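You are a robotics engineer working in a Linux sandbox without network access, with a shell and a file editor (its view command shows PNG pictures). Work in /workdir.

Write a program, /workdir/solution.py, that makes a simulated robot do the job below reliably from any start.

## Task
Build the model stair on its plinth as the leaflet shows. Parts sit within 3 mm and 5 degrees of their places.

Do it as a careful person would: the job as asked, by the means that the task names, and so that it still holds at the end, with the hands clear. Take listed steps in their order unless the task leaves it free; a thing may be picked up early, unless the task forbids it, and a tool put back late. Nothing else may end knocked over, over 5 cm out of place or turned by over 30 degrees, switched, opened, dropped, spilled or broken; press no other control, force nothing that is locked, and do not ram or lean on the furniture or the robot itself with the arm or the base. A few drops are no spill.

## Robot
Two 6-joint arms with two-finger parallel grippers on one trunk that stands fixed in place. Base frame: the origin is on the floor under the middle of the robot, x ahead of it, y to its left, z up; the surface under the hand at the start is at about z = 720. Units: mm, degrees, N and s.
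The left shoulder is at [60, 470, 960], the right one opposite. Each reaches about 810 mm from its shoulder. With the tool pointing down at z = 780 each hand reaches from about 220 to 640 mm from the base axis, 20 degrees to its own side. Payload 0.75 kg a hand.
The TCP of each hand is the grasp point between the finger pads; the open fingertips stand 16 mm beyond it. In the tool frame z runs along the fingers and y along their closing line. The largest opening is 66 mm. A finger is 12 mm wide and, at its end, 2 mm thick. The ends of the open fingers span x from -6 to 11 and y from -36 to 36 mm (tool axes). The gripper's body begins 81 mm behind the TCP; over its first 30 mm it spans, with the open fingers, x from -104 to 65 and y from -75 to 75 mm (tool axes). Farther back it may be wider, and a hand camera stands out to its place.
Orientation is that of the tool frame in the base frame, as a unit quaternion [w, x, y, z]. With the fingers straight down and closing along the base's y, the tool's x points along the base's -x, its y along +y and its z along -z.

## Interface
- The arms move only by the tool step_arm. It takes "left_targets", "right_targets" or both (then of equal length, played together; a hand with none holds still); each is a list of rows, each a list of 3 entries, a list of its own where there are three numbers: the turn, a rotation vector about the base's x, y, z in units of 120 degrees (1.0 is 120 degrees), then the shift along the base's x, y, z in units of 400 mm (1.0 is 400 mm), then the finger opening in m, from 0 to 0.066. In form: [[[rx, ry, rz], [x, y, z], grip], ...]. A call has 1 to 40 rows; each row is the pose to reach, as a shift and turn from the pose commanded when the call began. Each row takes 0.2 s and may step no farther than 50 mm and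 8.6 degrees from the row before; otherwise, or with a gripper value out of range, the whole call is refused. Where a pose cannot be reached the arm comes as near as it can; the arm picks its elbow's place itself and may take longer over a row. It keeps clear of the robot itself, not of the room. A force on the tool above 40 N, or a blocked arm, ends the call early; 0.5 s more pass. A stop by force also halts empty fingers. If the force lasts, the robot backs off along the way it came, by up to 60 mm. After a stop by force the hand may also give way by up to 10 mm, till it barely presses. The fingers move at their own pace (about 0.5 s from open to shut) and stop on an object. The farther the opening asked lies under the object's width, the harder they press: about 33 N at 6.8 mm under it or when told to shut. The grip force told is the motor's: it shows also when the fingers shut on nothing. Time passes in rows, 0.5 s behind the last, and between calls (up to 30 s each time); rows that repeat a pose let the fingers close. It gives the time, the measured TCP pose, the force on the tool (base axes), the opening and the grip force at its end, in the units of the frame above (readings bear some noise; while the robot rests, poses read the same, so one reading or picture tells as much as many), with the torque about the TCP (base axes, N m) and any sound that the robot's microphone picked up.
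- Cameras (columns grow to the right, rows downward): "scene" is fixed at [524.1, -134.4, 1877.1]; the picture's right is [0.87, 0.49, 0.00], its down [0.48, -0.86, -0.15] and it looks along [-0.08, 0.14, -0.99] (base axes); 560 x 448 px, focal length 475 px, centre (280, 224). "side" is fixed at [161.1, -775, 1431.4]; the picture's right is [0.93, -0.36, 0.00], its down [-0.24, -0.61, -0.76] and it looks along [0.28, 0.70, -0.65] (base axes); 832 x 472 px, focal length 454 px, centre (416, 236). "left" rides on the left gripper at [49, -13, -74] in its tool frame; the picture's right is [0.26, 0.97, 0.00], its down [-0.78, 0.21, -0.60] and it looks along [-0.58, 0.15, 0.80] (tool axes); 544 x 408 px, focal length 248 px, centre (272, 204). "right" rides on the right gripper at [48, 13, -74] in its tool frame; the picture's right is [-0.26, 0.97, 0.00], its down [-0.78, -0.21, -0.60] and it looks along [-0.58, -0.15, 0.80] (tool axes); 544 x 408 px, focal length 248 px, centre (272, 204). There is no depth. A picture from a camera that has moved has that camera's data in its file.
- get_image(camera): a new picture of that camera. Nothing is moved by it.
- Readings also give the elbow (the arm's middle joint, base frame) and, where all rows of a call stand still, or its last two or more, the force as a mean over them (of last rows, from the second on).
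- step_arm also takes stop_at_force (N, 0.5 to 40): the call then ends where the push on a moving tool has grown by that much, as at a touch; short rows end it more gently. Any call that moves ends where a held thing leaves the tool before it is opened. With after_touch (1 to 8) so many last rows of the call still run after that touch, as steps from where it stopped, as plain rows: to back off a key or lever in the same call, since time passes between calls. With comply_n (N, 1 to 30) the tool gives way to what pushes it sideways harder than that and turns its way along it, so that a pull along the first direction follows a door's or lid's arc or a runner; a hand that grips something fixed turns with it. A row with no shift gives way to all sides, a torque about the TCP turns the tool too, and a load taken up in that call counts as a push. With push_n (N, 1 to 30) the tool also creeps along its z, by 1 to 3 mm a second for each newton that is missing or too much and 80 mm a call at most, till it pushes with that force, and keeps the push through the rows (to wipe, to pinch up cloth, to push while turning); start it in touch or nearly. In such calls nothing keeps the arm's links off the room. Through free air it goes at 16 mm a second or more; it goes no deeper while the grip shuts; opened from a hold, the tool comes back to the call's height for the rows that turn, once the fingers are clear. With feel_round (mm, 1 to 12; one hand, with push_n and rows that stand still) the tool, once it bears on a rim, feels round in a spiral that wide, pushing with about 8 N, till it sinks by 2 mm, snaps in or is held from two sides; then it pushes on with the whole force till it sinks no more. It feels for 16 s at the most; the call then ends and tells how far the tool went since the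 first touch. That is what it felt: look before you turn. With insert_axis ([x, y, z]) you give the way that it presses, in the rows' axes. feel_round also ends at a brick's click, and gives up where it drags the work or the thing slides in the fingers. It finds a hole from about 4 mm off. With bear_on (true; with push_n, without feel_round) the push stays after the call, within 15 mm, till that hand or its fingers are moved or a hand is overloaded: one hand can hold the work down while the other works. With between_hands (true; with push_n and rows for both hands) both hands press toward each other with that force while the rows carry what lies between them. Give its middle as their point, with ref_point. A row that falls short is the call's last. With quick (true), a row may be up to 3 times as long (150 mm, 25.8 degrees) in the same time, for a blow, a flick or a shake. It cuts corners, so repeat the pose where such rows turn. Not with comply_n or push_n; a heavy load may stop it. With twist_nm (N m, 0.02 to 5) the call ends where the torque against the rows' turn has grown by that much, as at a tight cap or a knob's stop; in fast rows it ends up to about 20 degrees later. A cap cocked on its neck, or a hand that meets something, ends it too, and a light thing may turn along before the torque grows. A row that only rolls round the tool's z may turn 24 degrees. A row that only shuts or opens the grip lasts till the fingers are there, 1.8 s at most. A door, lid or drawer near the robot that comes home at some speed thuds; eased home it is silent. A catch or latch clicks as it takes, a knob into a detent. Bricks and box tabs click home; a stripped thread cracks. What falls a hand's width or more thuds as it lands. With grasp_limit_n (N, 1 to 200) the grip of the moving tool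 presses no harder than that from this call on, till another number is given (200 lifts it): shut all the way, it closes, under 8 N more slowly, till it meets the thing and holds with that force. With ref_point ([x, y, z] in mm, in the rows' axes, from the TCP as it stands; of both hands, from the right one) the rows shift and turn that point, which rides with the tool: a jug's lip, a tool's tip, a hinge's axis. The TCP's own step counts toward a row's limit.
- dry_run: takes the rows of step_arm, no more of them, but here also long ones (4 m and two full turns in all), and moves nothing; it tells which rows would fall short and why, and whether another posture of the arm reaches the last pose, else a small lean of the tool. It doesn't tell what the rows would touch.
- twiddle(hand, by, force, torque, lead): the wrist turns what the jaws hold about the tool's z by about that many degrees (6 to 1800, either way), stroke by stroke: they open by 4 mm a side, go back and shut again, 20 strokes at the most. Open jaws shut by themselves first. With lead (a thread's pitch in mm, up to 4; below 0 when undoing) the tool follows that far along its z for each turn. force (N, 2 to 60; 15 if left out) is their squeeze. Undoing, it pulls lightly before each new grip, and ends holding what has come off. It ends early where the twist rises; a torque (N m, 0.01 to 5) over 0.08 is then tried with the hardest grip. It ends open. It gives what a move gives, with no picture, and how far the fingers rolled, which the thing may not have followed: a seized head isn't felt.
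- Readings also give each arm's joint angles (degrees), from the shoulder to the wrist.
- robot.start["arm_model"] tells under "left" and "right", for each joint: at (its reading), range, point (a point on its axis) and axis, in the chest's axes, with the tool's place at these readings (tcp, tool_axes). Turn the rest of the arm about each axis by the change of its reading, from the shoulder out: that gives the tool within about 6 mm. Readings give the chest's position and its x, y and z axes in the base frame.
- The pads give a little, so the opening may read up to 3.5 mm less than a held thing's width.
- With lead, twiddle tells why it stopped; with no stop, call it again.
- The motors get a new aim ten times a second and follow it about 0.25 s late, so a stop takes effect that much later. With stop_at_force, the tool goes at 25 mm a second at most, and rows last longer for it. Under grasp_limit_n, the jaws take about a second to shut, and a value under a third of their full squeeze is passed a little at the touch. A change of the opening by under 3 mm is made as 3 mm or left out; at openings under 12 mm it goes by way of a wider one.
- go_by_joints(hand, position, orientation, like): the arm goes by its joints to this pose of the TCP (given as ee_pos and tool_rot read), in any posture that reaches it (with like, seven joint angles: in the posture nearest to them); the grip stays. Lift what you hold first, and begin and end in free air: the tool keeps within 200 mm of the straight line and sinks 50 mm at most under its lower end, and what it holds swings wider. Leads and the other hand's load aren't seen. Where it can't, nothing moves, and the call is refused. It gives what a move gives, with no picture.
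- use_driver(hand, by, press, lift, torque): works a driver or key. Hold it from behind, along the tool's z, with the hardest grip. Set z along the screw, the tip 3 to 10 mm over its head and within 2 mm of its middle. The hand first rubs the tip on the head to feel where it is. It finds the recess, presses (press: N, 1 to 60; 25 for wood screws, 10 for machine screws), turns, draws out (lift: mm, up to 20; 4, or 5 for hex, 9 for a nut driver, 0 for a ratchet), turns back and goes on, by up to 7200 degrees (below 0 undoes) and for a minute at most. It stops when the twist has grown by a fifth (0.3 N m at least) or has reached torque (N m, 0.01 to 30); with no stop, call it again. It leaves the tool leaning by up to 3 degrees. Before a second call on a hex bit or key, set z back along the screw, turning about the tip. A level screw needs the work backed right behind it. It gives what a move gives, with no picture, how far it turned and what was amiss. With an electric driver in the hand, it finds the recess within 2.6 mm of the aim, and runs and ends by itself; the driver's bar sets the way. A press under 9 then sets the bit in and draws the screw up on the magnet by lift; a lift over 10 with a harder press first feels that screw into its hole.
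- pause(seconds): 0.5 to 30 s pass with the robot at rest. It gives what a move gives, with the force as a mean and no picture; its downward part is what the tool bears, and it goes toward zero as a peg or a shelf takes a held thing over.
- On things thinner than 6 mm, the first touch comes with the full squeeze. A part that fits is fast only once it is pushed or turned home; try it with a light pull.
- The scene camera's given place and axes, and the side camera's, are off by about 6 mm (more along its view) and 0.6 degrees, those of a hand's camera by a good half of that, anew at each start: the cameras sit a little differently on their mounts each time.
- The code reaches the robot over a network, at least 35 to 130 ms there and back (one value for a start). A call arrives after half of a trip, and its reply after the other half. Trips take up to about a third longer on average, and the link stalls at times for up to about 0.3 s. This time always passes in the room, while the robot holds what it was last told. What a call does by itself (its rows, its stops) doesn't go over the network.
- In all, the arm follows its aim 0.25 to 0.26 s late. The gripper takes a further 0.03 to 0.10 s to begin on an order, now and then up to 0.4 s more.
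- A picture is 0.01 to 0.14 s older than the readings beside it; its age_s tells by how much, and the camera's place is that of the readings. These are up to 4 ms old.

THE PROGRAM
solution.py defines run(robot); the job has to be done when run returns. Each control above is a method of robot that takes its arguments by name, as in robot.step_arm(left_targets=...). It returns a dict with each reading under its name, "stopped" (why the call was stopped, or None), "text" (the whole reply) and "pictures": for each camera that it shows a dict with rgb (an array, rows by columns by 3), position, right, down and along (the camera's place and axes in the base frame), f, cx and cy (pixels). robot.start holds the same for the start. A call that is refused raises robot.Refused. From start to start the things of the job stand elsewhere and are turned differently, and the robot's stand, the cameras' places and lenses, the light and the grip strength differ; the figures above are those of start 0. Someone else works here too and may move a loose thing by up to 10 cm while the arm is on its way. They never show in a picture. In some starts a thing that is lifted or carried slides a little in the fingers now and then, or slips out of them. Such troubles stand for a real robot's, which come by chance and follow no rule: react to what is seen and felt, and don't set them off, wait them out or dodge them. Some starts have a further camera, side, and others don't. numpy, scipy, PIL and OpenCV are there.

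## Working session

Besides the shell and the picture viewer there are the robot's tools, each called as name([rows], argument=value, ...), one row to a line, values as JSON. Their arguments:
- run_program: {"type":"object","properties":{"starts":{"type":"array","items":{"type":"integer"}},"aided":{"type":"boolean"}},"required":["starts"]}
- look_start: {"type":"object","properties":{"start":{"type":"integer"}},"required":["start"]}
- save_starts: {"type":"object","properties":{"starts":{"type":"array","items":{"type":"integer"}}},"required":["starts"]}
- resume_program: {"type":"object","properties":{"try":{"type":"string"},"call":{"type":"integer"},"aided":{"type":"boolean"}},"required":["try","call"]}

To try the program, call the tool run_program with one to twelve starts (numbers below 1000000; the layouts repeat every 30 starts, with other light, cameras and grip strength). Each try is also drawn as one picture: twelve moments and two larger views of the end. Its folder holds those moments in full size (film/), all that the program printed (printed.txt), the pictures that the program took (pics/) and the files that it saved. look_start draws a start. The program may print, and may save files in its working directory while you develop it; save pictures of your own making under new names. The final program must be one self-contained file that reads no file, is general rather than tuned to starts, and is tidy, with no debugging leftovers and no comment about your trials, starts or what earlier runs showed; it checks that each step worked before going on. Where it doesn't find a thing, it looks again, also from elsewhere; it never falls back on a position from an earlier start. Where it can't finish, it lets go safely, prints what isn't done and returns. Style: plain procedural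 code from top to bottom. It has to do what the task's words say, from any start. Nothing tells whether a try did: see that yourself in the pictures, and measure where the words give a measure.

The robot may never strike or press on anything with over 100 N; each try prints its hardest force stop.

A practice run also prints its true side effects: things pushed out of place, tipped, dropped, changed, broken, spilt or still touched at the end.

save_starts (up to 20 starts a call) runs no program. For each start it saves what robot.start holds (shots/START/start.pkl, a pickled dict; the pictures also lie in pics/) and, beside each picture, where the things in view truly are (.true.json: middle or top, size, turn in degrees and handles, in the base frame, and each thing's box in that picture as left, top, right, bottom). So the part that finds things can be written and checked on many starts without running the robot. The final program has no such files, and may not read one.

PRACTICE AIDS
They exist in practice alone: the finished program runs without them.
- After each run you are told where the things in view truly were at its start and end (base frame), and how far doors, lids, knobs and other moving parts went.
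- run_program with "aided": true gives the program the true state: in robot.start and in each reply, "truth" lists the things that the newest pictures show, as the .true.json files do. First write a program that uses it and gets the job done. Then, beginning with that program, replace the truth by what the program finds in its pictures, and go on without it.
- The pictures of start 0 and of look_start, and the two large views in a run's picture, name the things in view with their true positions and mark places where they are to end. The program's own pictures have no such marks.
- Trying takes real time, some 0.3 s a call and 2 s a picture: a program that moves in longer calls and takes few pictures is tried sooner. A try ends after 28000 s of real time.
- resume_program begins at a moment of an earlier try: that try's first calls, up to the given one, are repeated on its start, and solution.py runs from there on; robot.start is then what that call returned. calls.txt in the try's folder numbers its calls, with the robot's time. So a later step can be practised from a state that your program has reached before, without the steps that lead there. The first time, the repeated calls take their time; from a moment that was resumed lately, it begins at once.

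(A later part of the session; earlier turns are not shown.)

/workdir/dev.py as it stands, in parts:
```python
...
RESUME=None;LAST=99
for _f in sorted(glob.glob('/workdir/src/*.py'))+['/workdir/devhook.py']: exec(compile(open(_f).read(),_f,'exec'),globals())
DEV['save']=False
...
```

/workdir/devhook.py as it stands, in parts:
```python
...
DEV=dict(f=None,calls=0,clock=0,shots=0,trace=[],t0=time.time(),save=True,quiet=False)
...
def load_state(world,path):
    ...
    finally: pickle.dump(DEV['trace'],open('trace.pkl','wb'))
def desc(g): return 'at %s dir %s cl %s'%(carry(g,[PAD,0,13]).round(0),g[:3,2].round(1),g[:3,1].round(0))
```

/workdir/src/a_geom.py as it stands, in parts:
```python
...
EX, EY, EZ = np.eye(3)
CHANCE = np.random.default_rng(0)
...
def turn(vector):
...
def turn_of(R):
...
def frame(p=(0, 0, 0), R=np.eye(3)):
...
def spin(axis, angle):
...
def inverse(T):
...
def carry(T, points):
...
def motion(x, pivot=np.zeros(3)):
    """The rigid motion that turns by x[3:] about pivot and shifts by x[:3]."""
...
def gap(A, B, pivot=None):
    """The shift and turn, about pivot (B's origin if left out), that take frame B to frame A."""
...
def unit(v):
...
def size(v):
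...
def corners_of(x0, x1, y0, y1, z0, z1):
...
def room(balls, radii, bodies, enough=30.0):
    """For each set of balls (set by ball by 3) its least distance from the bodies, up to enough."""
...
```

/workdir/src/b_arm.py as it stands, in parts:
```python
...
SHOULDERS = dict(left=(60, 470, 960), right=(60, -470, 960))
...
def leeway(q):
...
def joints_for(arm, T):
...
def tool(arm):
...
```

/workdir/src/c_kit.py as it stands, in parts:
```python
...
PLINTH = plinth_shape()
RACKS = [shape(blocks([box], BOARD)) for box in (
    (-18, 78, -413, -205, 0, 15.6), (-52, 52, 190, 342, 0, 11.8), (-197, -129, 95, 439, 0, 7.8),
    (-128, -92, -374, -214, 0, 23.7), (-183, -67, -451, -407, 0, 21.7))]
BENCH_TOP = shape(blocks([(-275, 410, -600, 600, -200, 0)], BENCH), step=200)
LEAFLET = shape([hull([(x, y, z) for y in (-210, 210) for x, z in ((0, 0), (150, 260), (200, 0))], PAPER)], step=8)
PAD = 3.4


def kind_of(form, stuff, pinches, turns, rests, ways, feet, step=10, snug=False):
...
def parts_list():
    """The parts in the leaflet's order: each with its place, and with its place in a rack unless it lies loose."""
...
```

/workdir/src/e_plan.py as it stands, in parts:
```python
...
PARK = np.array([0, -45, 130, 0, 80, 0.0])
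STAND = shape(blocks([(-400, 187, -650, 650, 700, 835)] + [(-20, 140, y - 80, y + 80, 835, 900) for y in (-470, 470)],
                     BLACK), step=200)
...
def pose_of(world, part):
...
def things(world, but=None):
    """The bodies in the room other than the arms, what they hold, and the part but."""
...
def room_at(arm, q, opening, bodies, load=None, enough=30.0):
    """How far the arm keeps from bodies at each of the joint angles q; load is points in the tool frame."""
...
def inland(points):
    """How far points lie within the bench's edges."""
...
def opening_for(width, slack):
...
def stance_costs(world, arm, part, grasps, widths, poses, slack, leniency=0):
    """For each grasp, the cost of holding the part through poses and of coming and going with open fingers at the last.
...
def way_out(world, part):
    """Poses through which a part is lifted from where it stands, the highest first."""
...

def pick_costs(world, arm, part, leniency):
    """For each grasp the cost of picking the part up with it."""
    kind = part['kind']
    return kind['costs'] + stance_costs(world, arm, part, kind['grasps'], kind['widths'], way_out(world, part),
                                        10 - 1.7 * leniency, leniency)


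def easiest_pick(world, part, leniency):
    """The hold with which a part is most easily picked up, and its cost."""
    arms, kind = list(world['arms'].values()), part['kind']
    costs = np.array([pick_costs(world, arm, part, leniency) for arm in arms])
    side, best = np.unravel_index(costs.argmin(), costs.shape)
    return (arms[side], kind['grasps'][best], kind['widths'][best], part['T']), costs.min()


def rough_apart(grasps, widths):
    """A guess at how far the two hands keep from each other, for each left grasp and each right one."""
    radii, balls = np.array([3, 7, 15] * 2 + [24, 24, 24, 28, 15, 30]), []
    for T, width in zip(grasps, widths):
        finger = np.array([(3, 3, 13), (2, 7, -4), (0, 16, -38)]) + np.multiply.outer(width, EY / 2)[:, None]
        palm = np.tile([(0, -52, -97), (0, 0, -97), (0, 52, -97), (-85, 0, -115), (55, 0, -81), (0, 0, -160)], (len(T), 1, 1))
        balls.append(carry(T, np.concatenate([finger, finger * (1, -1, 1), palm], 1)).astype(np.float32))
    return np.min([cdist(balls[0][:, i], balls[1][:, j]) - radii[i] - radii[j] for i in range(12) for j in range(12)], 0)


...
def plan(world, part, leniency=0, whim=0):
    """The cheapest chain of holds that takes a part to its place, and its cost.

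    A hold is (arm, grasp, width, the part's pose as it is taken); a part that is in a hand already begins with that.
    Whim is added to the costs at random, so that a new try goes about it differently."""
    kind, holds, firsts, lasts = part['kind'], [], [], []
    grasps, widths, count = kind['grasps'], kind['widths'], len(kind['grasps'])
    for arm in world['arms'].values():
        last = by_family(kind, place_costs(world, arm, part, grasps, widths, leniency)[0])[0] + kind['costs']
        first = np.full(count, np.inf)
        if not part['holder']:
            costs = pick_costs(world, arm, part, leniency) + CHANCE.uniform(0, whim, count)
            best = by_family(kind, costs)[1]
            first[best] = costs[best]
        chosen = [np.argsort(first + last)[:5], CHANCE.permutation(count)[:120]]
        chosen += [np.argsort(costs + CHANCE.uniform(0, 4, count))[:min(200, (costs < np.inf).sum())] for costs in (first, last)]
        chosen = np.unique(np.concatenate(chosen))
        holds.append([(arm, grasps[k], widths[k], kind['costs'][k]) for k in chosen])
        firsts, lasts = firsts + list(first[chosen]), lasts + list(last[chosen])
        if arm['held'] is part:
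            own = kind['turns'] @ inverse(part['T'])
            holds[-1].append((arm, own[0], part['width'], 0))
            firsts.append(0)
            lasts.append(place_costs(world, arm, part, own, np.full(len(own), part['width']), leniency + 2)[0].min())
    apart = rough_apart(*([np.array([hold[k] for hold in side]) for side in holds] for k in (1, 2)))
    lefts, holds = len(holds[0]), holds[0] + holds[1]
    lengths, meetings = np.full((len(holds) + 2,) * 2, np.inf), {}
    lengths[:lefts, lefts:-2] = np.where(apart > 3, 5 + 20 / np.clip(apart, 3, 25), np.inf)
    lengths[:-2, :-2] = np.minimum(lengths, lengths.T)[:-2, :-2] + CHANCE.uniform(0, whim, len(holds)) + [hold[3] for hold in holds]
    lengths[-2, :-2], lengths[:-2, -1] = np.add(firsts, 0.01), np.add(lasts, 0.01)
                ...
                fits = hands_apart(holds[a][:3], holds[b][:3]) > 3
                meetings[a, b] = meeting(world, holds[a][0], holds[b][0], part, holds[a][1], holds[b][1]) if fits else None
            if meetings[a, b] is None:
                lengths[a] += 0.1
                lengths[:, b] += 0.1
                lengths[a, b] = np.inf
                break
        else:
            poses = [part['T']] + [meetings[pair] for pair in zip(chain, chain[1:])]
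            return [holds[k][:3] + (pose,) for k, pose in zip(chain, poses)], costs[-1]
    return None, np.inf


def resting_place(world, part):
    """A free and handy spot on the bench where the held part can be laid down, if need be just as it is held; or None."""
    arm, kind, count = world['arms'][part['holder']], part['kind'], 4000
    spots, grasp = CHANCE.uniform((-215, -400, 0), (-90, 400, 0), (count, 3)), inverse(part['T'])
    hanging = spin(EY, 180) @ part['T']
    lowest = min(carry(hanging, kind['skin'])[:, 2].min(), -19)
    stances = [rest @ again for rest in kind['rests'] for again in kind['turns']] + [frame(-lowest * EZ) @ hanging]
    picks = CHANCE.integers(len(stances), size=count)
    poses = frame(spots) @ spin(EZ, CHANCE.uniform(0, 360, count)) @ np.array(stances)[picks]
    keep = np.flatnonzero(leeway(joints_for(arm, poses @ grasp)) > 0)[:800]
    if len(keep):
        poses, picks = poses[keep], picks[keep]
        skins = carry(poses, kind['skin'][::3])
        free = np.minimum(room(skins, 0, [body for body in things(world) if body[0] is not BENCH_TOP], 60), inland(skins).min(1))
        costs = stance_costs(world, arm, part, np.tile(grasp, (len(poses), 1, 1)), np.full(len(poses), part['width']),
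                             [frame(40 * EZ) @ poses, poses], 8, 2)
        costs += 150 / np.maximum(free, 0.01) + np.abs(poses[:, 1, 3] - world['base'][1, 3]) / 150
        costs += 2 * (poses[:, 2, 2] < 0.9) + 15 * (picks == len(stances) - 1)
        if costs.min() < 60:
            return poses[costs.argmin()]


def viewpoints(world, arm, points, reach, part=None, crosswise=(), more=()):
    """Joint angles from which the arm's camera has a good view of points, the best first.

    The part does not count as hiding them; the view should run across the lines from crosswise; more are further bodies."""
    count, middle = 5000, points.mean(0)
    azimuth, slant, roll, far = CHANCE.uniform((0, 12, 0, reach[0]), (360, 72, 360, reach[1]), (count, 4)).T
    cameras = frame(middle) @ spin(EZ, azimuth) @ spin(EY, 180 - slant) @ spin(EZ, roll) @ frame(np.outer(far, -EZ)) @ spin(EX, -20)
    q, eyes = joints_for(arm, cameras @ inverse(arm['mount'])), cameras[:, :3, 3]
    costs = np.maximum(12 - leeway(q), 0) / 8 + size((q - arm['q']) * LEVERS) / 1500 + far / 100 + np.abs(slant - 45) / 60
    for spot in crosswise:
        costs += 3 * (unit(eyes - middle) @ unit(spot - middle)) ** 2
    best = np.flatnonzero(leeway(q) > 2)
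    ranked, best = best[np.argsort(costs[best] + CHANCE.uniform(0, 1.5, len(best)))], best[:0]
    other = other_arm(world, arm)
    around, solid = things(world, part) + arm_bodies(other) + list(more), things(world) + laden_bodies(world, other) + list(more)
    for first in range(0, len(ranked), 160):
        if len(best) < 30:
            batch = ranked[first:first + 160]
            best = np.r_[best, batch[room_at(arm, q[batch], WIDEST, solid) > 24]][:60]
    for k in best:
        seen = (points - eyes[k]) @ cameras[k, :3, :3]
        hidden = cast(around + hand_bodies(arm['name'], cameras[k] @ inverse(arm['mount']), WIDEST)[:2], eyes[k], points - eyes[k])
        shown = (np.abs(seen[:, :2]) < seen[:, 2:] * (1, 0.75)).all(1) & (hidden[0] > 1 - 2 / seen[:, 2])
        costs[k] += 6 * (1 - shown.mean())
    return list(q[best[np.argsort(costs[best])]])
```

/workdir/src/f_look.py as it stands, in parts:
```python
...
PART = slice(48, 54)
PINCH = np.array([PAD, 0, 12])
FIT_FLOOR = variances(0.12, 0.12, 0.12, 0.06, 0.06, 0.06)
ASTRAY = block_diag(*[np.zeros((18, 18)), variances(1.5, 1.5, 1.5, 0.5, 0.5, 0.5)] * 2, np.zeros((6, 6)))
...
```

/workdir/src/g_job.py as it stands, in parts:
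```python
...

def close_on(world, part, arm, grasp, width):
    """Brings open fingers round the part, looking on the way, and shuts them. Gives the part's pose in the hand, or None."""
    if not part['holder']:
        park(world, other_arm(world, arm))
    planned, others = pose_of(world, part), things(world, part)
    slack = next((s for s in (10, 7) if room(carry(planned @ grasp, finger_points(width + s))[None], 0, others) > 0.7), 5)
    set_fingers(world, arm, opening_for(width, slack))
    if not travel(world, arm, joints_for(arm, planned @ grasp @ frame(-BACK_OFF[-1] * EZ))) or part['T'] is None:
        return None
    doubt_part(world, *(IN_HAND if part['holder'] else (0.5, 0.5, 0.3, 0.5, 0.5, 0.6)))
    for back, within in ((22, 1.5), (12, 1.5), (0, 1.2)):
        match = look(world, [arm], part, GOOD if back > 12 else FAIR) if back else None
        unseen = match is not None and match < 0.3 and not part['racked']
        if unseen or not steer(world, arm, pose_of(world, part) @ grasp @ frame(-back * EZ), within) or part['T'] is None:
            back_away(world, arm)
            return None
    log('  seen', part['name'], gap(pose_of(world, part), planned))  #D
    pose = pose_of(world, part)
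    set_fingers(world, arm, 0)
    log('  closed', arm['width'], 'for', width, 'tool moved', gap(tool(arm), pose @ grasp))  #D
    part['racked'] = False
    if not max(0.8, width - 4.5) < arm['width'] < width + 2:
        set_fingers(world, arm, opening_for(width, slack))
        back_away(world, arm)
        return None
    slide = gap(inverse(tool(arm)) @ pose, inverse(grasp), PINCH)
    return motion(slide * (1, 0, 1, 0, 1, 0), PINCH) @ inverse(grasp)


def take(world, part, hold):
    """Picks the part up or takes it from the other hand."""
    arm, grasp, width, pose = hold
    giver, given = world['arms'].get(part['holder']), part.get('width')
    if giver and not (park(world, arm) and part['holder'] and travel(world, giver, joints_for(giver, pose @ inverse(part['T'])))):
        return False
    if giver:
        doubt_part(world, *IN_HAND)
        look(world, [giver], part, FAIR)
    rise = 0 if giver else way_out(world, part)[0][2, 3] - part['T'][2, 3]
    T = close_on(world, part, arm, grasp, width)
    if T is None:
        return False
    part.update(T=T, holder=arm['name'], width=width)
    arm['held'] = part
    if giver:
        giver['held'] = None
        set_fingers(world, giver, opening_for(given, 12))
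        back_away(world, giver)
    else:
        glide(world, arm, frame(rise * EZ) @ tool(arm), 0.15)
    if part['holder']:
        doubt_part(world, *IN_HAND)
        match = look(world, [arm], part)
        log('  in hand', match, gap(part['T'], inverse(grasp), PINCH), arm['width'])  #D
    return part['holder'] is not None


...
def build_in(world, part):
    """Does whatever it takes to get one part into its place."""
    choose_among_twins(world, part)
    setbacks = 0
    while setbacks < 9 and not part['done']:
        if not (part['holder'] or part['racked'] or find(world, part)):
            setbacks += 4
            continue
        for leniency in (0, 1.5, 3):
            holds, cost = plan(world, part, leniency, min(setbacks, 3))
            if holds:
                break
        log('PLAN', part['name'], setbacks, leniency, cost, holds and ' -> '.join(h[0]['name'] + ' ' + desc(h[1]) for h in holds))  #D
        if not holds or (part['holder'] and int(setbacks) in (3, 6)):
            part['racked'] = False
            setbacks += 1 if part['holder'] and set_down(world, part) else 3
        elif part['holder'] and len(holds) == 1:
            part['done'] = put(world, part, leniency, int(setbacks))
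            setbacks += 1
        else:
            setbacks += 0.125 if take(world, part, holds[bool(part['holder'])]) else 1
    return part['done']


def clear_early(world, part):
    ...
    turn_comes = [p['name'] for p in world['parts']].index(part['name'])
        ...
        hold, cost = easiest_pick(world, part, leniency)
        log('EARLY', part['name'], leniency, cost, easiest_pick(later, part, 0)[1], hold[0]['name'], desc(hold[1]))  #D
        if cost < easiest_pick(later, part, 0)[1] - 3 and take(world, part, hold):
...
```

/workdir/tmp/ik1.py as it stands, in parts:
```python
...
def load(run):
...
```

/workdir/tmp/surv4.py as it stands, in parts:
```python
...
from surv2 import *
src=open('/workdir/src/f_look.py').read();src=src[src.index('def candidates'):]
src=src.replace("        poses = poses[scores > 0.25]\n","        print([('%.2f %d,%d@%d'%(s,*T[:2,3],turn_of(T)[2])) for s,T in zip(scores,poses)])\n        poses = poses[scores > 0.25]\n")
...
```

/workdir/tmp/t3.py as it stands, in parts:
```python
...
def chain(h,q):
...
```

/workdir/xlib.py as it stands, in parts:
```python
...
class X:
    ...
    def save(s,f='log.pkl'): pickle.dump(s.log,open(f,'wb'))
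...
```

```bash
cd /workdir; python3 - <<'E'
s=open('src/e_plan.py').read()
a=s.index('def resting_place');b=s.index('def viewpoints')
s=s[:a]+'''def resting_place(world, part):
    """A free and handy spot on the bench where the held part can be laid down, aslant if the hand needs that; or None."""
    arm, kind, count = world['arms'][part['holder']], part['kind'], 5000
    spots, grasp = CHANCE.uniform((-215, -400, 0), (-90, 400, 0), (count, 3)), inverse(part['T'])
    rests = CHANCE.choice(kind['rests'], count) @ CHANCE.choice(kind['turns'], count)
    tilts = CHANCE.choice((0, 0, 0, 15, 30, 45, 60), (count, 1))
    stances = frame(R=turn(tilts * unit(np.cross(EZ, (rests @ grasp)[:, :3, 2])))) @ rests
    tips = carry(grasp, corners_of(-2, 9, -part['width'] / 2 - 6, part['width'] / 2 + 6, 16, 16))
    spots[:, 2] = -carry(stances, np.vstack([kind['form']['corners'], tips]))[..., 2].min(1)
    poses = frame(spots) @ spin(EZ, CHANCE.uniform(0, 360, count)) @ stances
    falls = tilts[:, 0] / 6 + carry(poses - rests, kind['middle'])[:, 2] / 4
    keep = np.flatnonzero(leeway(joints_for(arm, poses @ grasp)) > 0)[:1000]
    if len(keep):
        poses, skins = poses[keep], carry(poses[keep], kind['skin'][::3])
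        free = np.minimum(room(skins, 0, [body for body in things(world) if body[0] is not BENCH_TOP], 60), inland(skins).min(1))
        costs = stance_costs(world, arm, part, np.tile(grasp, (len(poses), 1, 1)), np.full(len(poses), part['width']),
                             [frame(40 * EZ) @ poses, poses], 8, 2)
        costs += 150 / np.maximum(free, 0.01) + np.abs(poses[:, 1, 3] - world['base'][1, 3]) / 150
        costs += falls[keep] + 2 * (poses[:, 2, 2] < 0.9)
        if costs.min() < 60:
            return poses[costs.argmin()]


'''+s[b:]
open('src/e_plan.py','w').write(s)
E
cat > tmp/t_rest.py <<'E'
import sys;sys.path.insert(0,'/workdir')
from dev import *
DEV['quiet']=True
rng=np.random.default_rng(1)
for run,tag,idx in (('035_start12','handrail',16),('035_start12','plain_string',0),('035_start12','riser_1',2),('035_start12','tread_1',6),('035_start12','tall_post',11),('035_start12','spindle_1',12),('035_start12','lower_cap',17)):
    w=dict(parts=parts_list(),fixed=[(f,np.eye(4)) for f in [PLINTH]+RACKS])
    try: load_state(w,glob.glob('/workdir/runs/%s*/st/%s.pkl'%(run,tag))[0])
    except IndexError: load_state(w,glob.glob('/workdir/runs/035_start9*/st/%s.pkl'%(tag))[0])
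    p=w['parts'][idx];k=p['kind'];out=[]
    for a in w['arms'].values(): a['q']=PARK.copy()
    for i in range(8):
        a=w['arms'][['left','right'][i%2]];g=rng.integers(len(k['grasps']));p.update(T=inverse(k['grasps'][g]),holder=a['name'],width=k['widths'][g]);a['held']=p
        t=time.time();P=resting_place(w,p);a['held']=None
        if P is None: out.append('NONE '+desc(k['grasps'][g]));continue
        tilt=np.degrees(np.arccos(min(1,((k['rests'][:,None]@k['turns']).reshape(-1,4,4)[:,2,:3]@P[2,:3]).max())))
        out.append('%.0f°/%.0f/%.0f'%(tilt,carry(P,k['middle'])[2],carry(P,k['form']['corners'])[:,2].min()))
    print(p['name'],'%.1fs'%(time.time()-t),out)
E
OMP_NUM_THREADS=1 python3 tmp/t_rest.py
```

```text
handrail 0.4s ['0°/8/0', '0°/8/0', '15°/38/0', '0°/11/2', '15°/38/0', '15°/37/0', '0°/8/0', '0°/10/1']
plain string 0.6s ['15°/102/0', '30°/100/0', '0°/65/0', '0°/65/0', '0°/65/0', '0°/65/0', '0°/65/0', '0°/65/0']
riser 1 0.4s ['45°/39/0', '60°/33/0', '45°/39/0', '45°/17/0', '60°/30/0', '45°/25/0', '60°/20/0', '0°/15/0']
tread 1 0.4s ['30°/32/0', '0°/4/0', '0°/8/4', '15°/19/0', '0°/5/1', '0°/6/2', '0°/4/0', '15°/19/0']
tall post 0.4s ['0°/86/0', '0°/10/0', '0°/86/0', '0°/10/0', '30°/49/0', '0°/86/0', '0°/10/0', '0°/86/0']
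spindle 1 0.4s ['15°/16/-0', '15°/18/0', '30°/32/0', '12°/12/0', '0°/11/5', '15°/18/0', '15°/18/2', '30°/32/-0']
lower cap 0.3s ['0°/12/0', '0°/12/0', '0°/12/0', '0°/17/0', '15°/20/0', '15°/20/0', '0°/17/0', '0°/12/0']
```

```bash
cd /workdir; python3 -c "
import json
th=json.load(open('shots/3/pics/000_scene.true.json'))['things']
for t in th[14:]: print(t)"; cat > tmp/t_pick.py <<'E'
import sys;sys.path.insert(0,'/workdir')
from dev import *
import json
DEV['quiet']=True
PARTS=parts_list()
def layout(s):
    th=json.load(open('/workdir/shots/%d/pics/000_scene.true.json'%s))['things']
    st=[t for t in th if t['name']=='plain string'][0]['centre'];o=np.array([st[0],st[1]+309,720])
    w=dict(parts=[dict(p) for p in PARTS],fixed=[(f,np.eye(4)) for f in [PLINTH]+RACKS]);load_state(w,'/workdir/runs/035_start3/st/plain_string.pkl')
    w['parts']=[dict(p) for p in PARTS];w['errors'][:]=0;w['base']=frame(-o);w['furniture']=[(BENCH_TOP,np.eye(4)),(STAND,w['base'])]
    for n,a in w['arms'].items(): a.update(base=w['base']@frame(SHOULDERS[n]),q=PARK.copy())
    r=[t for t in th if t['name']=='handrail'][0];p=w['parts'][16];R=spin(EZ,r['yaw']+90)
    p['T']=frame((np.array(r['centre'])-o)*(1,1,0))@R@frame(-p['kind']['middle']*(1,1,0))
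    for p,t in zip(w['parts'][6:10],[t for t in th if t['name']=='tread']): p['T']=frame(np.array(t['centre'])-o)@spin(EZ,t['yaw']+90)
    return w
if __name__=='__main__':
  for s in map(int,sys.argv[1:]) if sys.argv[1:] else range(30):
    w=layout(s);p=w['parts'][16];later=dict(w,parts=[dict(q,T=q['place']) for q in w['parts'][:16]]+w['parts'][16:])
    h,c=easiest_pick(later,p,0);h0,c0=easiest_pick(w,p,0)
    hs,cc=plan(later,p)
    print(s,'later %.1f early %.1f'%(c,c0),'plan %.1f'%cc,hs and ' -> '.join(x[0]['name']+' '+desc(x[1]) for x in hs),flush=True)
E
OMP_NUM_THREADS=1 python3 tmp/t_pick.py | cut -c1-190
```

```text
{'name': 'handrail', 'centre': [528.0, -53.0, 728.0], 'size': [260.0, 16.0, 17.0], 'yaw': -89.0, 'tilt': 0, 'foot_top_z': [720.0, 737.0], 'box': [257, 196, 279, 286]}
{'name': 'short newel post', 'centre': [457.0, -430.0, 804.0], 'size': [20.0, 20.0, 156.0], 'yaw': -90.0, 'tilt': 0, 'foot_top_z': [726.0, 882.0], 'box': [194, 368, 214, 388]}
0 later 0.9 early 0.9 plan 2.2 left at [ 0. -2.  6.] dir [ 0.  -0.3 -0.9] cl [-1.  0. -0.]
1 later 2.4 early 1.4 plan 3.9 left at [ 0. 65.  6.] dir [ 0.  -0.2 -1. ] cl [-1.  0. -0.]
2 later 3.2 early 1.3 plan 5.9 left at [ 0. 78.  6.] dir [ 0.  -0.3 -0.9] cl [-1.  0. -0.]
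3 later 6.4 early inf plan 20.3 right at [   0. -118.    8.] dir [ 0.   0.5 -0.9] cl [1. 0. 0.] -> left at [-1. -2.  8.] dir [-0.9 -0.3  0. ] cl [ 0. -0. -1.] -> right at [  1. -42.   8.] di
4 later 3.5 early 1.1 plan 12.6 left at [  0. 105.   6.] dir [ 0.  -0.3 -0.9] cl [-1.  0. -0.] -> right at [  1. -42.   8.] dir [0.9 0.3 0. ] cl [-0.  0. -1.]
5 later 0.9 early 0.9 plan 6.0 left at [ 0. 65.  6.] dir [ 0.  -0.3 -0.9] cl [-1.  0. -0.]
6 later 2.9 early 1.1 plan 4.8 left at [ 0. 65.  6.] dir [ 0.  -0.3 -0.9] cl [-1.  0. -0.]
7 later 0.9 early 0.9 plan 11.8 right at [  0. -42.   6.] dir [ 0.  0. -1.] cl [1. 0. 0.] -> left at [ 0. 65.  6.] dir [ 0.  -0.5 -0.9] cl [-1.  0. -0.]
8 later 3.4 early 3.2 plan 7.2 left at [ 0. 51.  6.] dir [ 0.  -0.5 -0.9] cl [-1.  0. -0.]
9 later 2.9 early 2.6 plan 10.5 right at [ 0. 78.  6.] dir [ 0.  -0.2 -1. ] cl [-1.  0. -0.] -> left at [  1. -42.   8.] dir [1.  0.2 0. ] cl [-0.  0. -1.]
10 later 0.9 early 3.4 plan 15.3 right at [ 0. 25.  6.] dir [ 0.  0. -1.] cl [-1.  0.  0.] -> left at [ 0. -2.  8.] dir [0.  0.2 1. ] cl [1. 0. 0.] -> right at [  1. -42.   8.] dir [0.9 0.3 
11 later 5.0 early 5.0 plan 12.6 left at [   0. -118.    8.] dir [ 0.   0.5 -0.9] cl [1. 0. 0.] -> right at [ 1. 12.  8.] dir [0.8 0.6 0. ] cl [-0.  0. -1.]
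12 later 3.1 early 1.2 plan 7.4 left at [ 0. 78.  6.] dir [ 0.  -0.3 -0.9] cl [-1.  0. -0.]
13 later inf early inf plan inf None
14 later 1.6 early 1.6 plan 5.0 left at [ 0. 65.  6.] dir [ 0.  -0.3 -0.9] cl [-1.  0. -0.]
15 later 2.9 early 1.1 plan 5.9 left at [ 0. 65.  6.] dir [ 0.  -0.3 -0.9] cl [-1.  0. -0.]
16 later 3.4 early 0.9 plan 5.1 left at [ 0. 65.  6.] dir [ 0.  -0.3 -0.9] cl [-1.  0. -0.]
17 later 0.9 early 0.9 plan 0.9 left at [ 0. -2.  6.] dir [ 0.  0. -1.] cl [-1.  0.  0.]
18 later 3.4 early 5.3 plan 12.2 right at [ 0. 65.  6.] dir [ 0.  -0.3 -0.9] cl [-1.  0. -0.] -> left at [  1. -42.   8.] dir [1.  0.2 0. ] cl [-0.  0. -1.]
19 later 3.0 early 1.4 plan 9.9 right at [  0. 105.   6.] dir [ 0.  -0.2 -1. ] cl [-1.  0. -0.] -> left at [ 0. -2.  6.] dir [ 0.   0.3 -0.9] cl [1. 0. 0.]
20 later 3.9 early 1.1 plan 9.8 right at [   0. -118.    9.] dir [ 0.   0.2 -1. ] cl [1. 0. 0.] -> left at [ 0. -2.  6.] dir [ 0.  -0.3 -0.9] cl [-1.  0. -0.]
21 later 2.9 early 1.1 plan 4.8 left at [ 0. 65.  6.] dir [ 0.  -0.3 -0.9] cl [-1.  0. -0.]
22 later 2.1 early 2.0 plan 11.9 right at [ 0. 38.  6.] dir [ 0.  -0.2 -1. ] cl [-1.  0. -0.] -> left at [  1. -56.   8.] dir [1. 0. 0.] cl [ 0.  0. -1.]
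23 later 0.9 early 0.9 plan 9.6 right at [  0. -69.   6.] dir [ 0.  0. -1.] cl [1. 0. 0.] -> left at [ 0. 11.  6.] dir [ 0.  -0.6 -0.8] cl [-1.  0. -0.]
24 later 7.5 early inf plan 13.4 right at [  0. 118.  10.] dir [ 0.  -0.6 -0.8] cl [1. 0. 0.] -> left at [ 0. -2.  6.] dir [ 0.   0.3 -0.9] cl [-1.  0.  0.]
25 later 3.5 early 2.1 plan 7.4 left at [ 0. 78.  6.] dir [ 0.  -0.3 -0.9] cl [-1.  0. -0.]
26 later inf early inf plan inf None
27 later 0.9 early 0.9 plan 2.4 left at [ 0. 11.  6.] dir [ 0.  0. -1.] cl [-1.  0.  0.]
28 later 2.7 early 1.1 plan 4.8 left at [ 0. 65.  6.] dir [ 0.  -0.3 -0.9] cl [-1.  0. -0.]
29 later 1.6 early 2.4 plan 7.1 left at [ 0. 65.  6.] dir [ 0.  -0.3 -0.9] cl [1. 0. 0.]
```

```bash
cd /workdir; python3 -c "
from PIL import Image
ims=[Image.open('shots/%d/pics/000_scene.png'%s).convert('RGB').crop((100,60,460,420)).resize((720,720),Image.BICUBIC) for s in (13,26,24,3)]
o=Image.new('RGB',(1440,1440))
for i,m in enumerate(ims): o.paste(m,(i%2*720,i//2*720))
o.save('tmp/a.png')"; for s in 13 26 24; do python3 -c "
import json
th=json.load(open('shots/$s/pics/000_scene.true.json'))['things']
print([(t['name'],t['centre'],t['yaw'],t['tilt']) for t in th if t['name'] in ('handrail','plain string')])"; done
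```

```text
[('plain string', [465.0, -360.0, 790.0], -90.0, 0), ('handrail', [255.0, -286.0, 728.0], -88.0, 0)]
[('plain string', [515.0, -260.0, 790.0], -90.0, 0), ('handrail', [611.0, 57.0, 728.0], -95.0, 0)]
[('plain string', [465.0, -210.0, 790.0], -90.0, 0), ('handrail', [608.0, 30.0, 728.0], 81.0, 0)]
```

View /workdir/tmp/a.png

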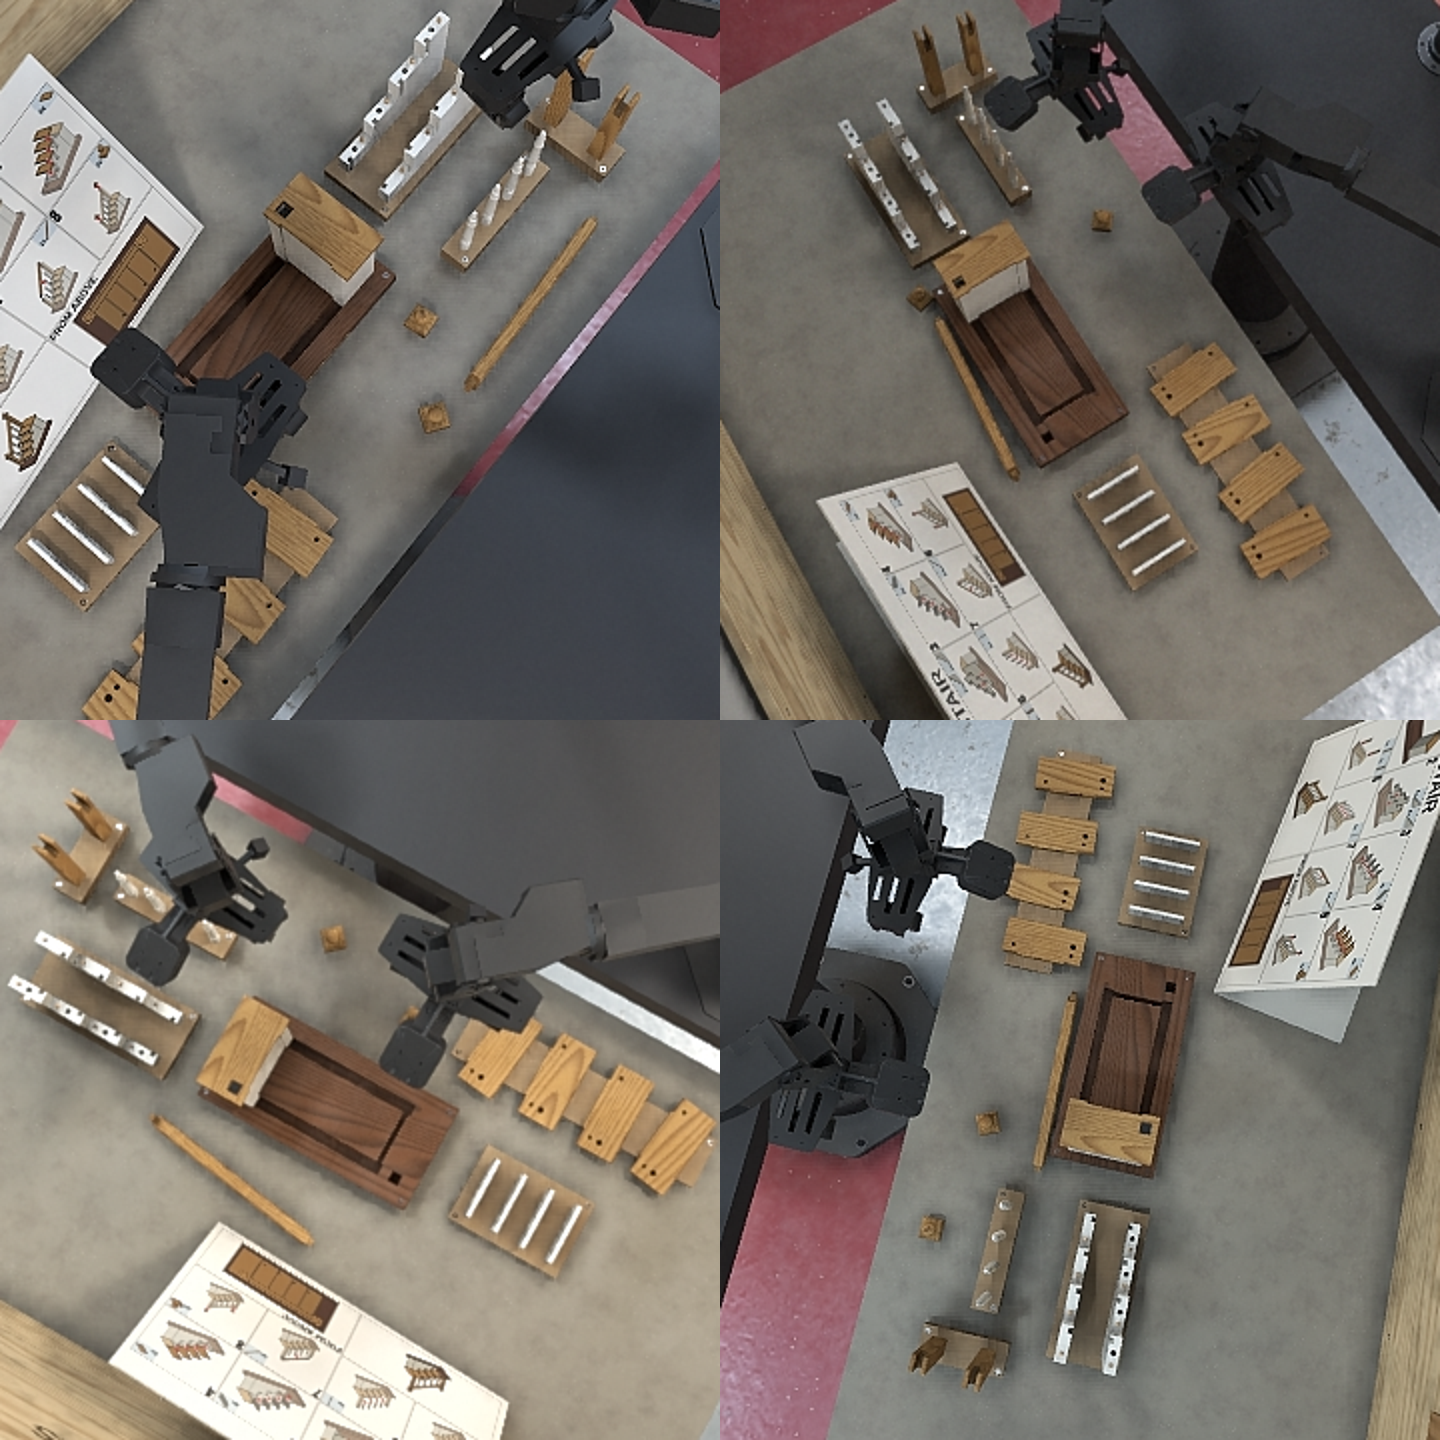

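```bash
cd /workdir; cat > tmp/t_pick2.py <<'E'
import sys;sys.path.insert(0,'/workdir/tmp')
from t_pick import *
for s in (26,24,13,3):
    w=layout(s);p=w['parts'][16];k=p['kind'];bodies=things(w,p)
    for roll in (0,12,-12,24,-24):
      for n,a in w['arms'].items():
        T=p['T']@frame((0,0,7))@spin(EY,roll)@frame((0,0,-7+abs(roll)/8))@k['grasps']
        q=joints_for(a,T);lw=leeway(q);q2=joints_for(a,T@frame(-50*EZ));q3=joints_for(a,frame(25*EZ)@T)
        lw=np.min([lw,leeway(q2),leeway(q3)],0);ok=np.flatnonzero(lw>-3)
        if not len(ok): continue
        r=room_at(a,q[ok],opening_for(k['widths'][ok],10),bodies,enough=8.)
        b=np.argsort(-np.minimum(r,lw[ok]))[:1]
        for i in b: print(s,roll,n,'room %.1f leeway %.1f'%(r[i],lw[ok[i]]),desc(k['grasps'][ok[i]]),q[ok[i]].round())
E
OMP_NUM_THREADS=1 python3 tmp/t_pick2.py
```

```text
26 12 left room -49.1 leeway 0.6 at [  1. 105.   8.] dir [1. 0. 0.] cl [ 0.  0. -1.] [-38.  65.  83. 138.  53. 111.]
26 -12 left room 5.5 leeway 4.1 at [  0. 118.  10.] dir [ 0.  -0.3 -0.9] cl [-1.  0. -0.] [-22.  62.  52. -21.  51. -94.]
26 -12 right room -16.4 leeway -2.5 at [   0. -118.    8.] dir [ 0.   0.8 -0.6] cl [1. 0. 0.] [27. 68. 52. 65. 40. 71.]
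26 24 left room -24.6 leeway 6.4 at [  1. 105.   8.] dir [1. 0. 0.] cl [ 0.  0. -1.] [-37.  60.  84. 128.  38. 120.]
26 24 right room -11.7 leeway -1.7 at [   1. -108.    8.] dir [0.6 0.8 0. ] cl [0. 0. 1.] [ 34.  68.  73. 157.  37. -57.]
26 -24 left room 4.7 leeway 11.2 at [  0. 118.  10.] dir [ 0.  -0.3 -0.9] cl [1. 0. 0.] [-24.  55.  69. -24.  29.  94.]
26 -24 right room -11.8 leeway -2.6 at [   0. -118.    8.] dir [ 0.   0.9 -0.5] cl [1. 0. 0.] [26. 69. 60. 93. 40. 34.]
24 0 right room 0.4 leeway 1.1 at [  0. 118.  10.] dir [ 0.  -0.6 -0.8] cl [1. 0. 0.] [ 26.  65.  52.  46.  47. -83.]
24 12 right room 1.2 leeway 3.2 at [  0. 118.  10.] dir [ 0.  -0.3 -0.9] cl [1. 0. 0.] [ 34.  63.  50.  10.  46. -55.]
24 -12 left room -23.0 leeway -0.9 at [ -1. -95.   8.] dir [-0.9  0.5  0. ] cl [-0. -0. -1.] [ -28.   67.   81. -165.   48.   76.]
24 -12 right room -5.5 leeway -2.9 at [ -1. 105.   8.] dir [-0.9 -0.3  0. ] cl [ 0. -0. -1.] [  47.   69.   74. -132.   51.   67.]
24 24 left room 5.8 leeway 6.8 at [   0. -129.   10.] dir [ 0.   0.2 -1. ] cl [1. 0. 0.] [ -29.   59.   58.   -3.   37. -106.]
24 24 right room 0.1 leeway 2.2 at [  0. 105.   6.] dir [ 0.  -0.2 -1. ] cl [-1.  0. -0.] [ 40.  64.  50. -16.  44. 146.]
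24 -24 left room -16.1 leeway 2.2 at [  -1. -109.    8.] dir [-0.8  0.6  0. ] cl [0. 0. 1.] [ -23.   64.   79. -136.   42. -132.]
24 -24 right room -5.5 leeway -2.6 at [-1. 78.  8.] dir [-0.6 -0.8  0. ] cl [ 0. -0. -1.] [ 36.  66.  78. 168.  39. 116.]
13 0 left room -8.3 leeway -2.7 at [  0. 119.   9.] dir [ 0.  -1.  -0.2] cl [1. 0. 0.] [ -67.   67.   81. -152.   50.  165.]
13 0 right room -5.4 leeway 13.0 at [  0. -95.   7.] dir [ 0.   0.9 -0.3] cl [1. 0. 0.] [-27.  53. 136.  64.  66.  -8.]
13 12 left room -1.4 leeway 0.5 at [  0. 118.  10.] dir [ 0.  -0.5 -0.9] cl [1. 0. 0.] [-67.  65.  47. -29.  46.  35.]
13 12 right room 3.5 leeway 26.1 at [  0. 117.  10.] dir [ 0.  -0.2 -1. ] cl [1. 0. 0.] [ 56.  36. 105.   4.  55. 140.]
13 -12 left room -5.5 leeway 3.7 at [  0. 119.   9.] dir [ 0.  -0.9 -0.3] cl [-1.  0. -0.] [ -69.   62.   83. -157.   38.   -1.]
13 -12 right room -5.1 leeway 4.4 at [ -1. -95.   8.] dir [-0.8  0.6  0. ] cl [-0. -0. -1.] [ -6.  61. 106.  32.  92.  89.]
13 24 left room 2.9 leeway 3.6 at [  0. 119.  10.] dir [ 0.  -0.8 -0.6] cl [1. 0. 0.] [-63.  62.  66. -80.  35.  77.]
13 24 right room 5.8 leeway 24.5 at [  0. 117.  10.] dir [ 0.  -0.2 -1. ] cl [-1.  0. -0.] [ 52.  42.  96.  12.  67. -50.]
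13 -24 left room -6.0 leeway -0.5 at [  0. 119.  10.] dir [ 0.  -0.8 -0.6] cl [1. 0. 0.] [ -75.   56.   80.  155.   11. -129.]
13 -24 right room -5.1 leeway 15.0 at [  0. -15.   7.] dir [ 0.   0.9 -0.5] cl [1. 0. 0.] [ -4.  51. 151. 107.  67. -51.]
3 0 left room -0.1 leeway 4.6 at [  0. 118.  10.] dir [ 0.  -0.3 -0.9] cl [-1.  0. -0.] [ -35.   61.   53.  -20.   56. -116.]
3 0 right room -2.9 leeway 11.5 at [   0. -118.    9.] dir [ 0.   0.2 -1. ] cl [1. 0. 0.] [ 29.  54.  65.  11.  56. 113.]
3 12 left room -2.4 leeway 0.9 at [  0. 118.  10.] dir [ 0.  -0.6 -0.8] cl [-1.  0. -0.] [-28.  65.  53. -48.  60. -98.]
3 12 right room -3.4 leeway 6.8 at [   0. -118.    8.] dir [ 0.   0.6 -0.8] cl [-1.  0.  0.] [ 19.  59.  65.  48.  63. -94.]
3 -12 left room 4.1 leeway 7.5 at [  0. 117.  10.] dir [ 0.  -0.2 -1. ] cl [1. 0. 0.] [-41.  58.  57.   1.  49.  49.]
3 -12 right room -2.6 leeway -0.1 at [ 0. 66.  6.] dir [ 0.   0.5 -0.9] cl [1. 0. 0.] [ 41.  66.  48.  24.  40. 112.]
3 24 left room -6.2 leeway 4.1 at [ 1. 92.  8.] dir [ 1.  -0.2  0. ] cl [0. 0. 1.] [-55.  62.  79. 111.  44. -54.]
3 24 right room -4.9 leeway -1.8 at [   0. -118.    8.] dir [ 0.   0.6 -0.8] cl [-1.  0.  0.] [ 18.  68.  49.  46.  78. -81.]
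3 -24 left room 5.8 leeway 13.2 at [  0. 117.  10.] dir [ 0.  -0.2 -1. ] cl [-1.  0. -0.] [ -44.   53.   72.   17.   32. -145.]
3 -24 right room 0.8 leeway 4.6 at [ 0. -2.  6.] dir [ 0.  0. -1.] cl [1. 0. 0.] [ 48.  61.  54. -23.  50. 149.]
```

```bash
cd /workdir; python3 - <<'E'
def sub(f,a,b):
    s=open('src/'+f).read();assert s.count(a)==1,(f,a,s.count(a));open('src/'+f,'w').write(s.replace(a,b))
s=open('src/e_plan.py').read()
a=s.index('def pick_costs');b=s.index('def rough_apart')
s=s[:a]+'''def pick_costs(world, arm, part, leniency):
    """For each grasp the cost of picking the part up with it, and how the hand comes at the part for that.

    A narrow part that lies awkwardly is taken with the hand leaning over; the fingers tip it straight as they shut."""
    kind, poses = part['kind'], way_out(world, part)
    up, table, reaches = (part['T'] @ kind['grasps'])[:, 2, :3], [], []
    for lean in (0, 11, -11, 22, -22):
        if lean == 0 or (not part['racked'] and np.min(table) > 2 + abs(lean) / 4):
            reaches.append(kind['grasps'] @ motion(np.c_[up * kind['widths'][:, None] * abs(lean) / 120, lean * np.cross(EY, up)], PINCH))
            costs = stance_costs(world, arm, part, reaches[-1], kind['widths'], poses, 10 - 1.7 * leniency, leniency)
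            table.append(costs + kind['costs'] + abs(lean) / 4 * (1 + (kind['widths'] / 40) ** 4))
    return np.min(table, 0), np.array(reaches)[np.argmin(table, 0), np.arange(len(up))]


def easiest_pick(world, part, leniency):
    """The hold with which a part is most easily picked up, and its cost."""
    arms, kind = list(world['arms'].values()), part['kind']
    costs, reaches = map(np.array, zip(*(pick_costs(world, arm, part, leniency) for arm in arms)))
    side, best = np.unravel_index(costs.argmin(), costs.shape)
    return (arms[side], kind['grasps'][best], kind['widths'][best], reaches[side, best], None), costs.min()


'''+s[b:]
open('src/e_plan.py','w').write(s)
sub('e_plan.py','''    A hold is (arm, grasp, width, the part's pose as it is taken); a part that is in a hand already begins with that.
    Whim is added''','''    A hold is (arm, grasp, width, how the hand comes at the part, the part's pose if it is handed over); a part that is in
    a hand already begins with that. Whim is added''')
sub('e_plan.py','''        first = np.full(count, np.inf)
        if not part['holder']:
            costs = pick_costs(world, arm, part, leniency) + CHANCE.uniform(0, whim, count)
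''','''        first, reaches = np.full(count, np.inf), grasps
        if not part['holder']:
            costs, reaches = pick_costs(world, arm, part, leniency)
            costs += CHANCE.uniform(0, whim, count)
''')
sub('e_plan.py',"kind['costs'][k]) for k in chosen])","kind['costs'][k], reaches[k]) for k in chosen])")
sub('e_plan.py',"own[0], part['width'], 0))","own[0], part['width'], 0, None))")
sub('e_plan.py','''            poses = [part['T']] + [meetings[pair] for pair in zip(chain, chain[1:])]
            return [holds[k][:3] + (pose,) for k, pose in zip(chain, poses)], costs[-1]
''','''            passes = [holds[b][:3] + (holds[b][1], meetings[a, b]) for a, b in zip(chain, chain[1:])]
            return [holds[chain[0]][:3] + (holds[chain[0]][4], None)] + passes, costs[-1]
''')
sub('g_job.py',"def close_on(world, part, arm, grasp, width):","def close_on(world, part, arm, grasp, width, reach):")
sub('g_job.py',"room(carry(planned @ grasp, finger","room(carry(planned @ reach, finger")
sub('g_job.py',"joints_for(arm, planned @ grasp @ frame","joints_for(arm, planned @ reach @ frame")
sub('g_job.py',"pose_of(world, part) @ grasp @ frame(-back * EZ), within)","pose_of(world, part) @ reach @ frame(-back * EZ), within)")
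sub('g_job.py',"gap(tool(arm), pose @ grasp))","gap(tool(arm), pose @ reach))")
sub('g_job.py',"arm, grasp, width, pose = hold","arm, grasp, width, reach, pose = hold")
sub('g_job.py',"close_on(world, part, arm, grasp, width)\n","close_on(world, part, arm, grasp, width, reach)\n")
sub('g_job.py',"h[0]['name'] + ' ' + desc(h[1]) for","h[0]['name'] + ' ' + desc(h[1], h[3]) for")
sub('g_job.py',"desc(hold[1]))  #D","desc(hold[1], hold[3]))  #D")
sub('f_look.py',"PINCH = np.array([PAD, 0, 12])\n","")
sub('c_kit.py',"PAD = 3.4\n","PAD = 3.4\nPINCH = np.array([PAD, 0, 12])\n")
s=open('devhook.py').read()
s=s.replace("def desc(g): return 'at","def desc(g,r=None): return ('LEAN %.0f '%size(turn_of(inverse(g)@r)) if r is not None and size(turn_of(inverse(g)@r))>1 else '')+'at")
open('devhook.py','w').write(s)
E
sed -i 's/desc(x\[1\])/desc(x[1],x[3])/' tmp/t_pick.py; time OMP_NUM_THREADS=1 python3 tmp/t_pick.py 3 10 11 13 18 20 24 26 | cut -c1-250
```

```text
3 later 6.4 early 9.0 plan 17.0 left LEAN 11 at [  0. 118.  10.] dir [ 0.  -0.3 -0.9] cl [-1.  0. -0.] -> right at [  1. -42.   8.] dir [0.9 0.3 0. ] cl [-0.  0. -1.]
10 later 0.9 early 3.4 plan 15.3 right at [  0. -15.   6.] dir [ 0.  0. -1.] cl [1. 0. 0.] -> left at [-1. 11.  8.] dir [-0.6 -0.8  0. ] cl [0. 0. 1.] -> right at [  1. -42.   8.] dir [0.9 0.3 0. ] cl [-0.  0. -1.]
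11 later 5.0 early 5.0 plan 12.6 left at [   0. -118.    8.] dir [ 0.   0.5 -0.9] cl [1. 0. 0.] -> right at [ 1. 12.  8.] dir [0.8 0.6 0. ] cl [-0.  0. -1.]
13 later 4.3 early 5.0 plan 12.9 right LEAN 11 at [   0. -118.    8.] dir [ 0.   0.2 -1. ] cl [-1.  0.  0.] -> left at [ 0. -2.  6.] dir [ 0.  -0.5 -0.9] cl [-1.  0. -0.]
18 later 3.4 early 5.3 plan 12.2 right at [ 0. 65.  6.] dir [ 0.  -0.3 -0.9] cl [-1.  0. -0.] -> left at [  1. -42.   8.] dir [1.  0.2 0. ] cl [-0.  0. -1.]
20 later 3.9 early 1.1 plan 8.9 left LEAN 11 at [ 0. 92.  6.] dir [ 0.  0. -1.] cl [-1.  0.  0.]
24 later 7.5 early 10.3 plan 13.4 right at [  0. 118.  10.] dir [ 0.  -0.6 -0.8] cl [1. 0. 0.] -> left at [ 0. -2.  6.] dir [ 0.   0.3 -0.9] cl [-1.  0.  0.]
26 later 9.2 early 9.2 plan 16.7 left LEAN 11 at [  0. 118.  10.] dir [ 0.  -0.3 -0.9] cl [-1.  0. -0.] -> right at [ 1. 12.  8.] dir [0.8 0.6 0. ] cl [-0.  0. -1.]
real	0m10.748s
user	0m10.355s
sys	0m0.388s
```

```bash
cd /workdir; python3 build.py; du -sh runs; df -h /workdir | tail -1
```

```text
1876 lines
4.9G	runs
/dev/vda        252G  6.8G   75G   9% /
```

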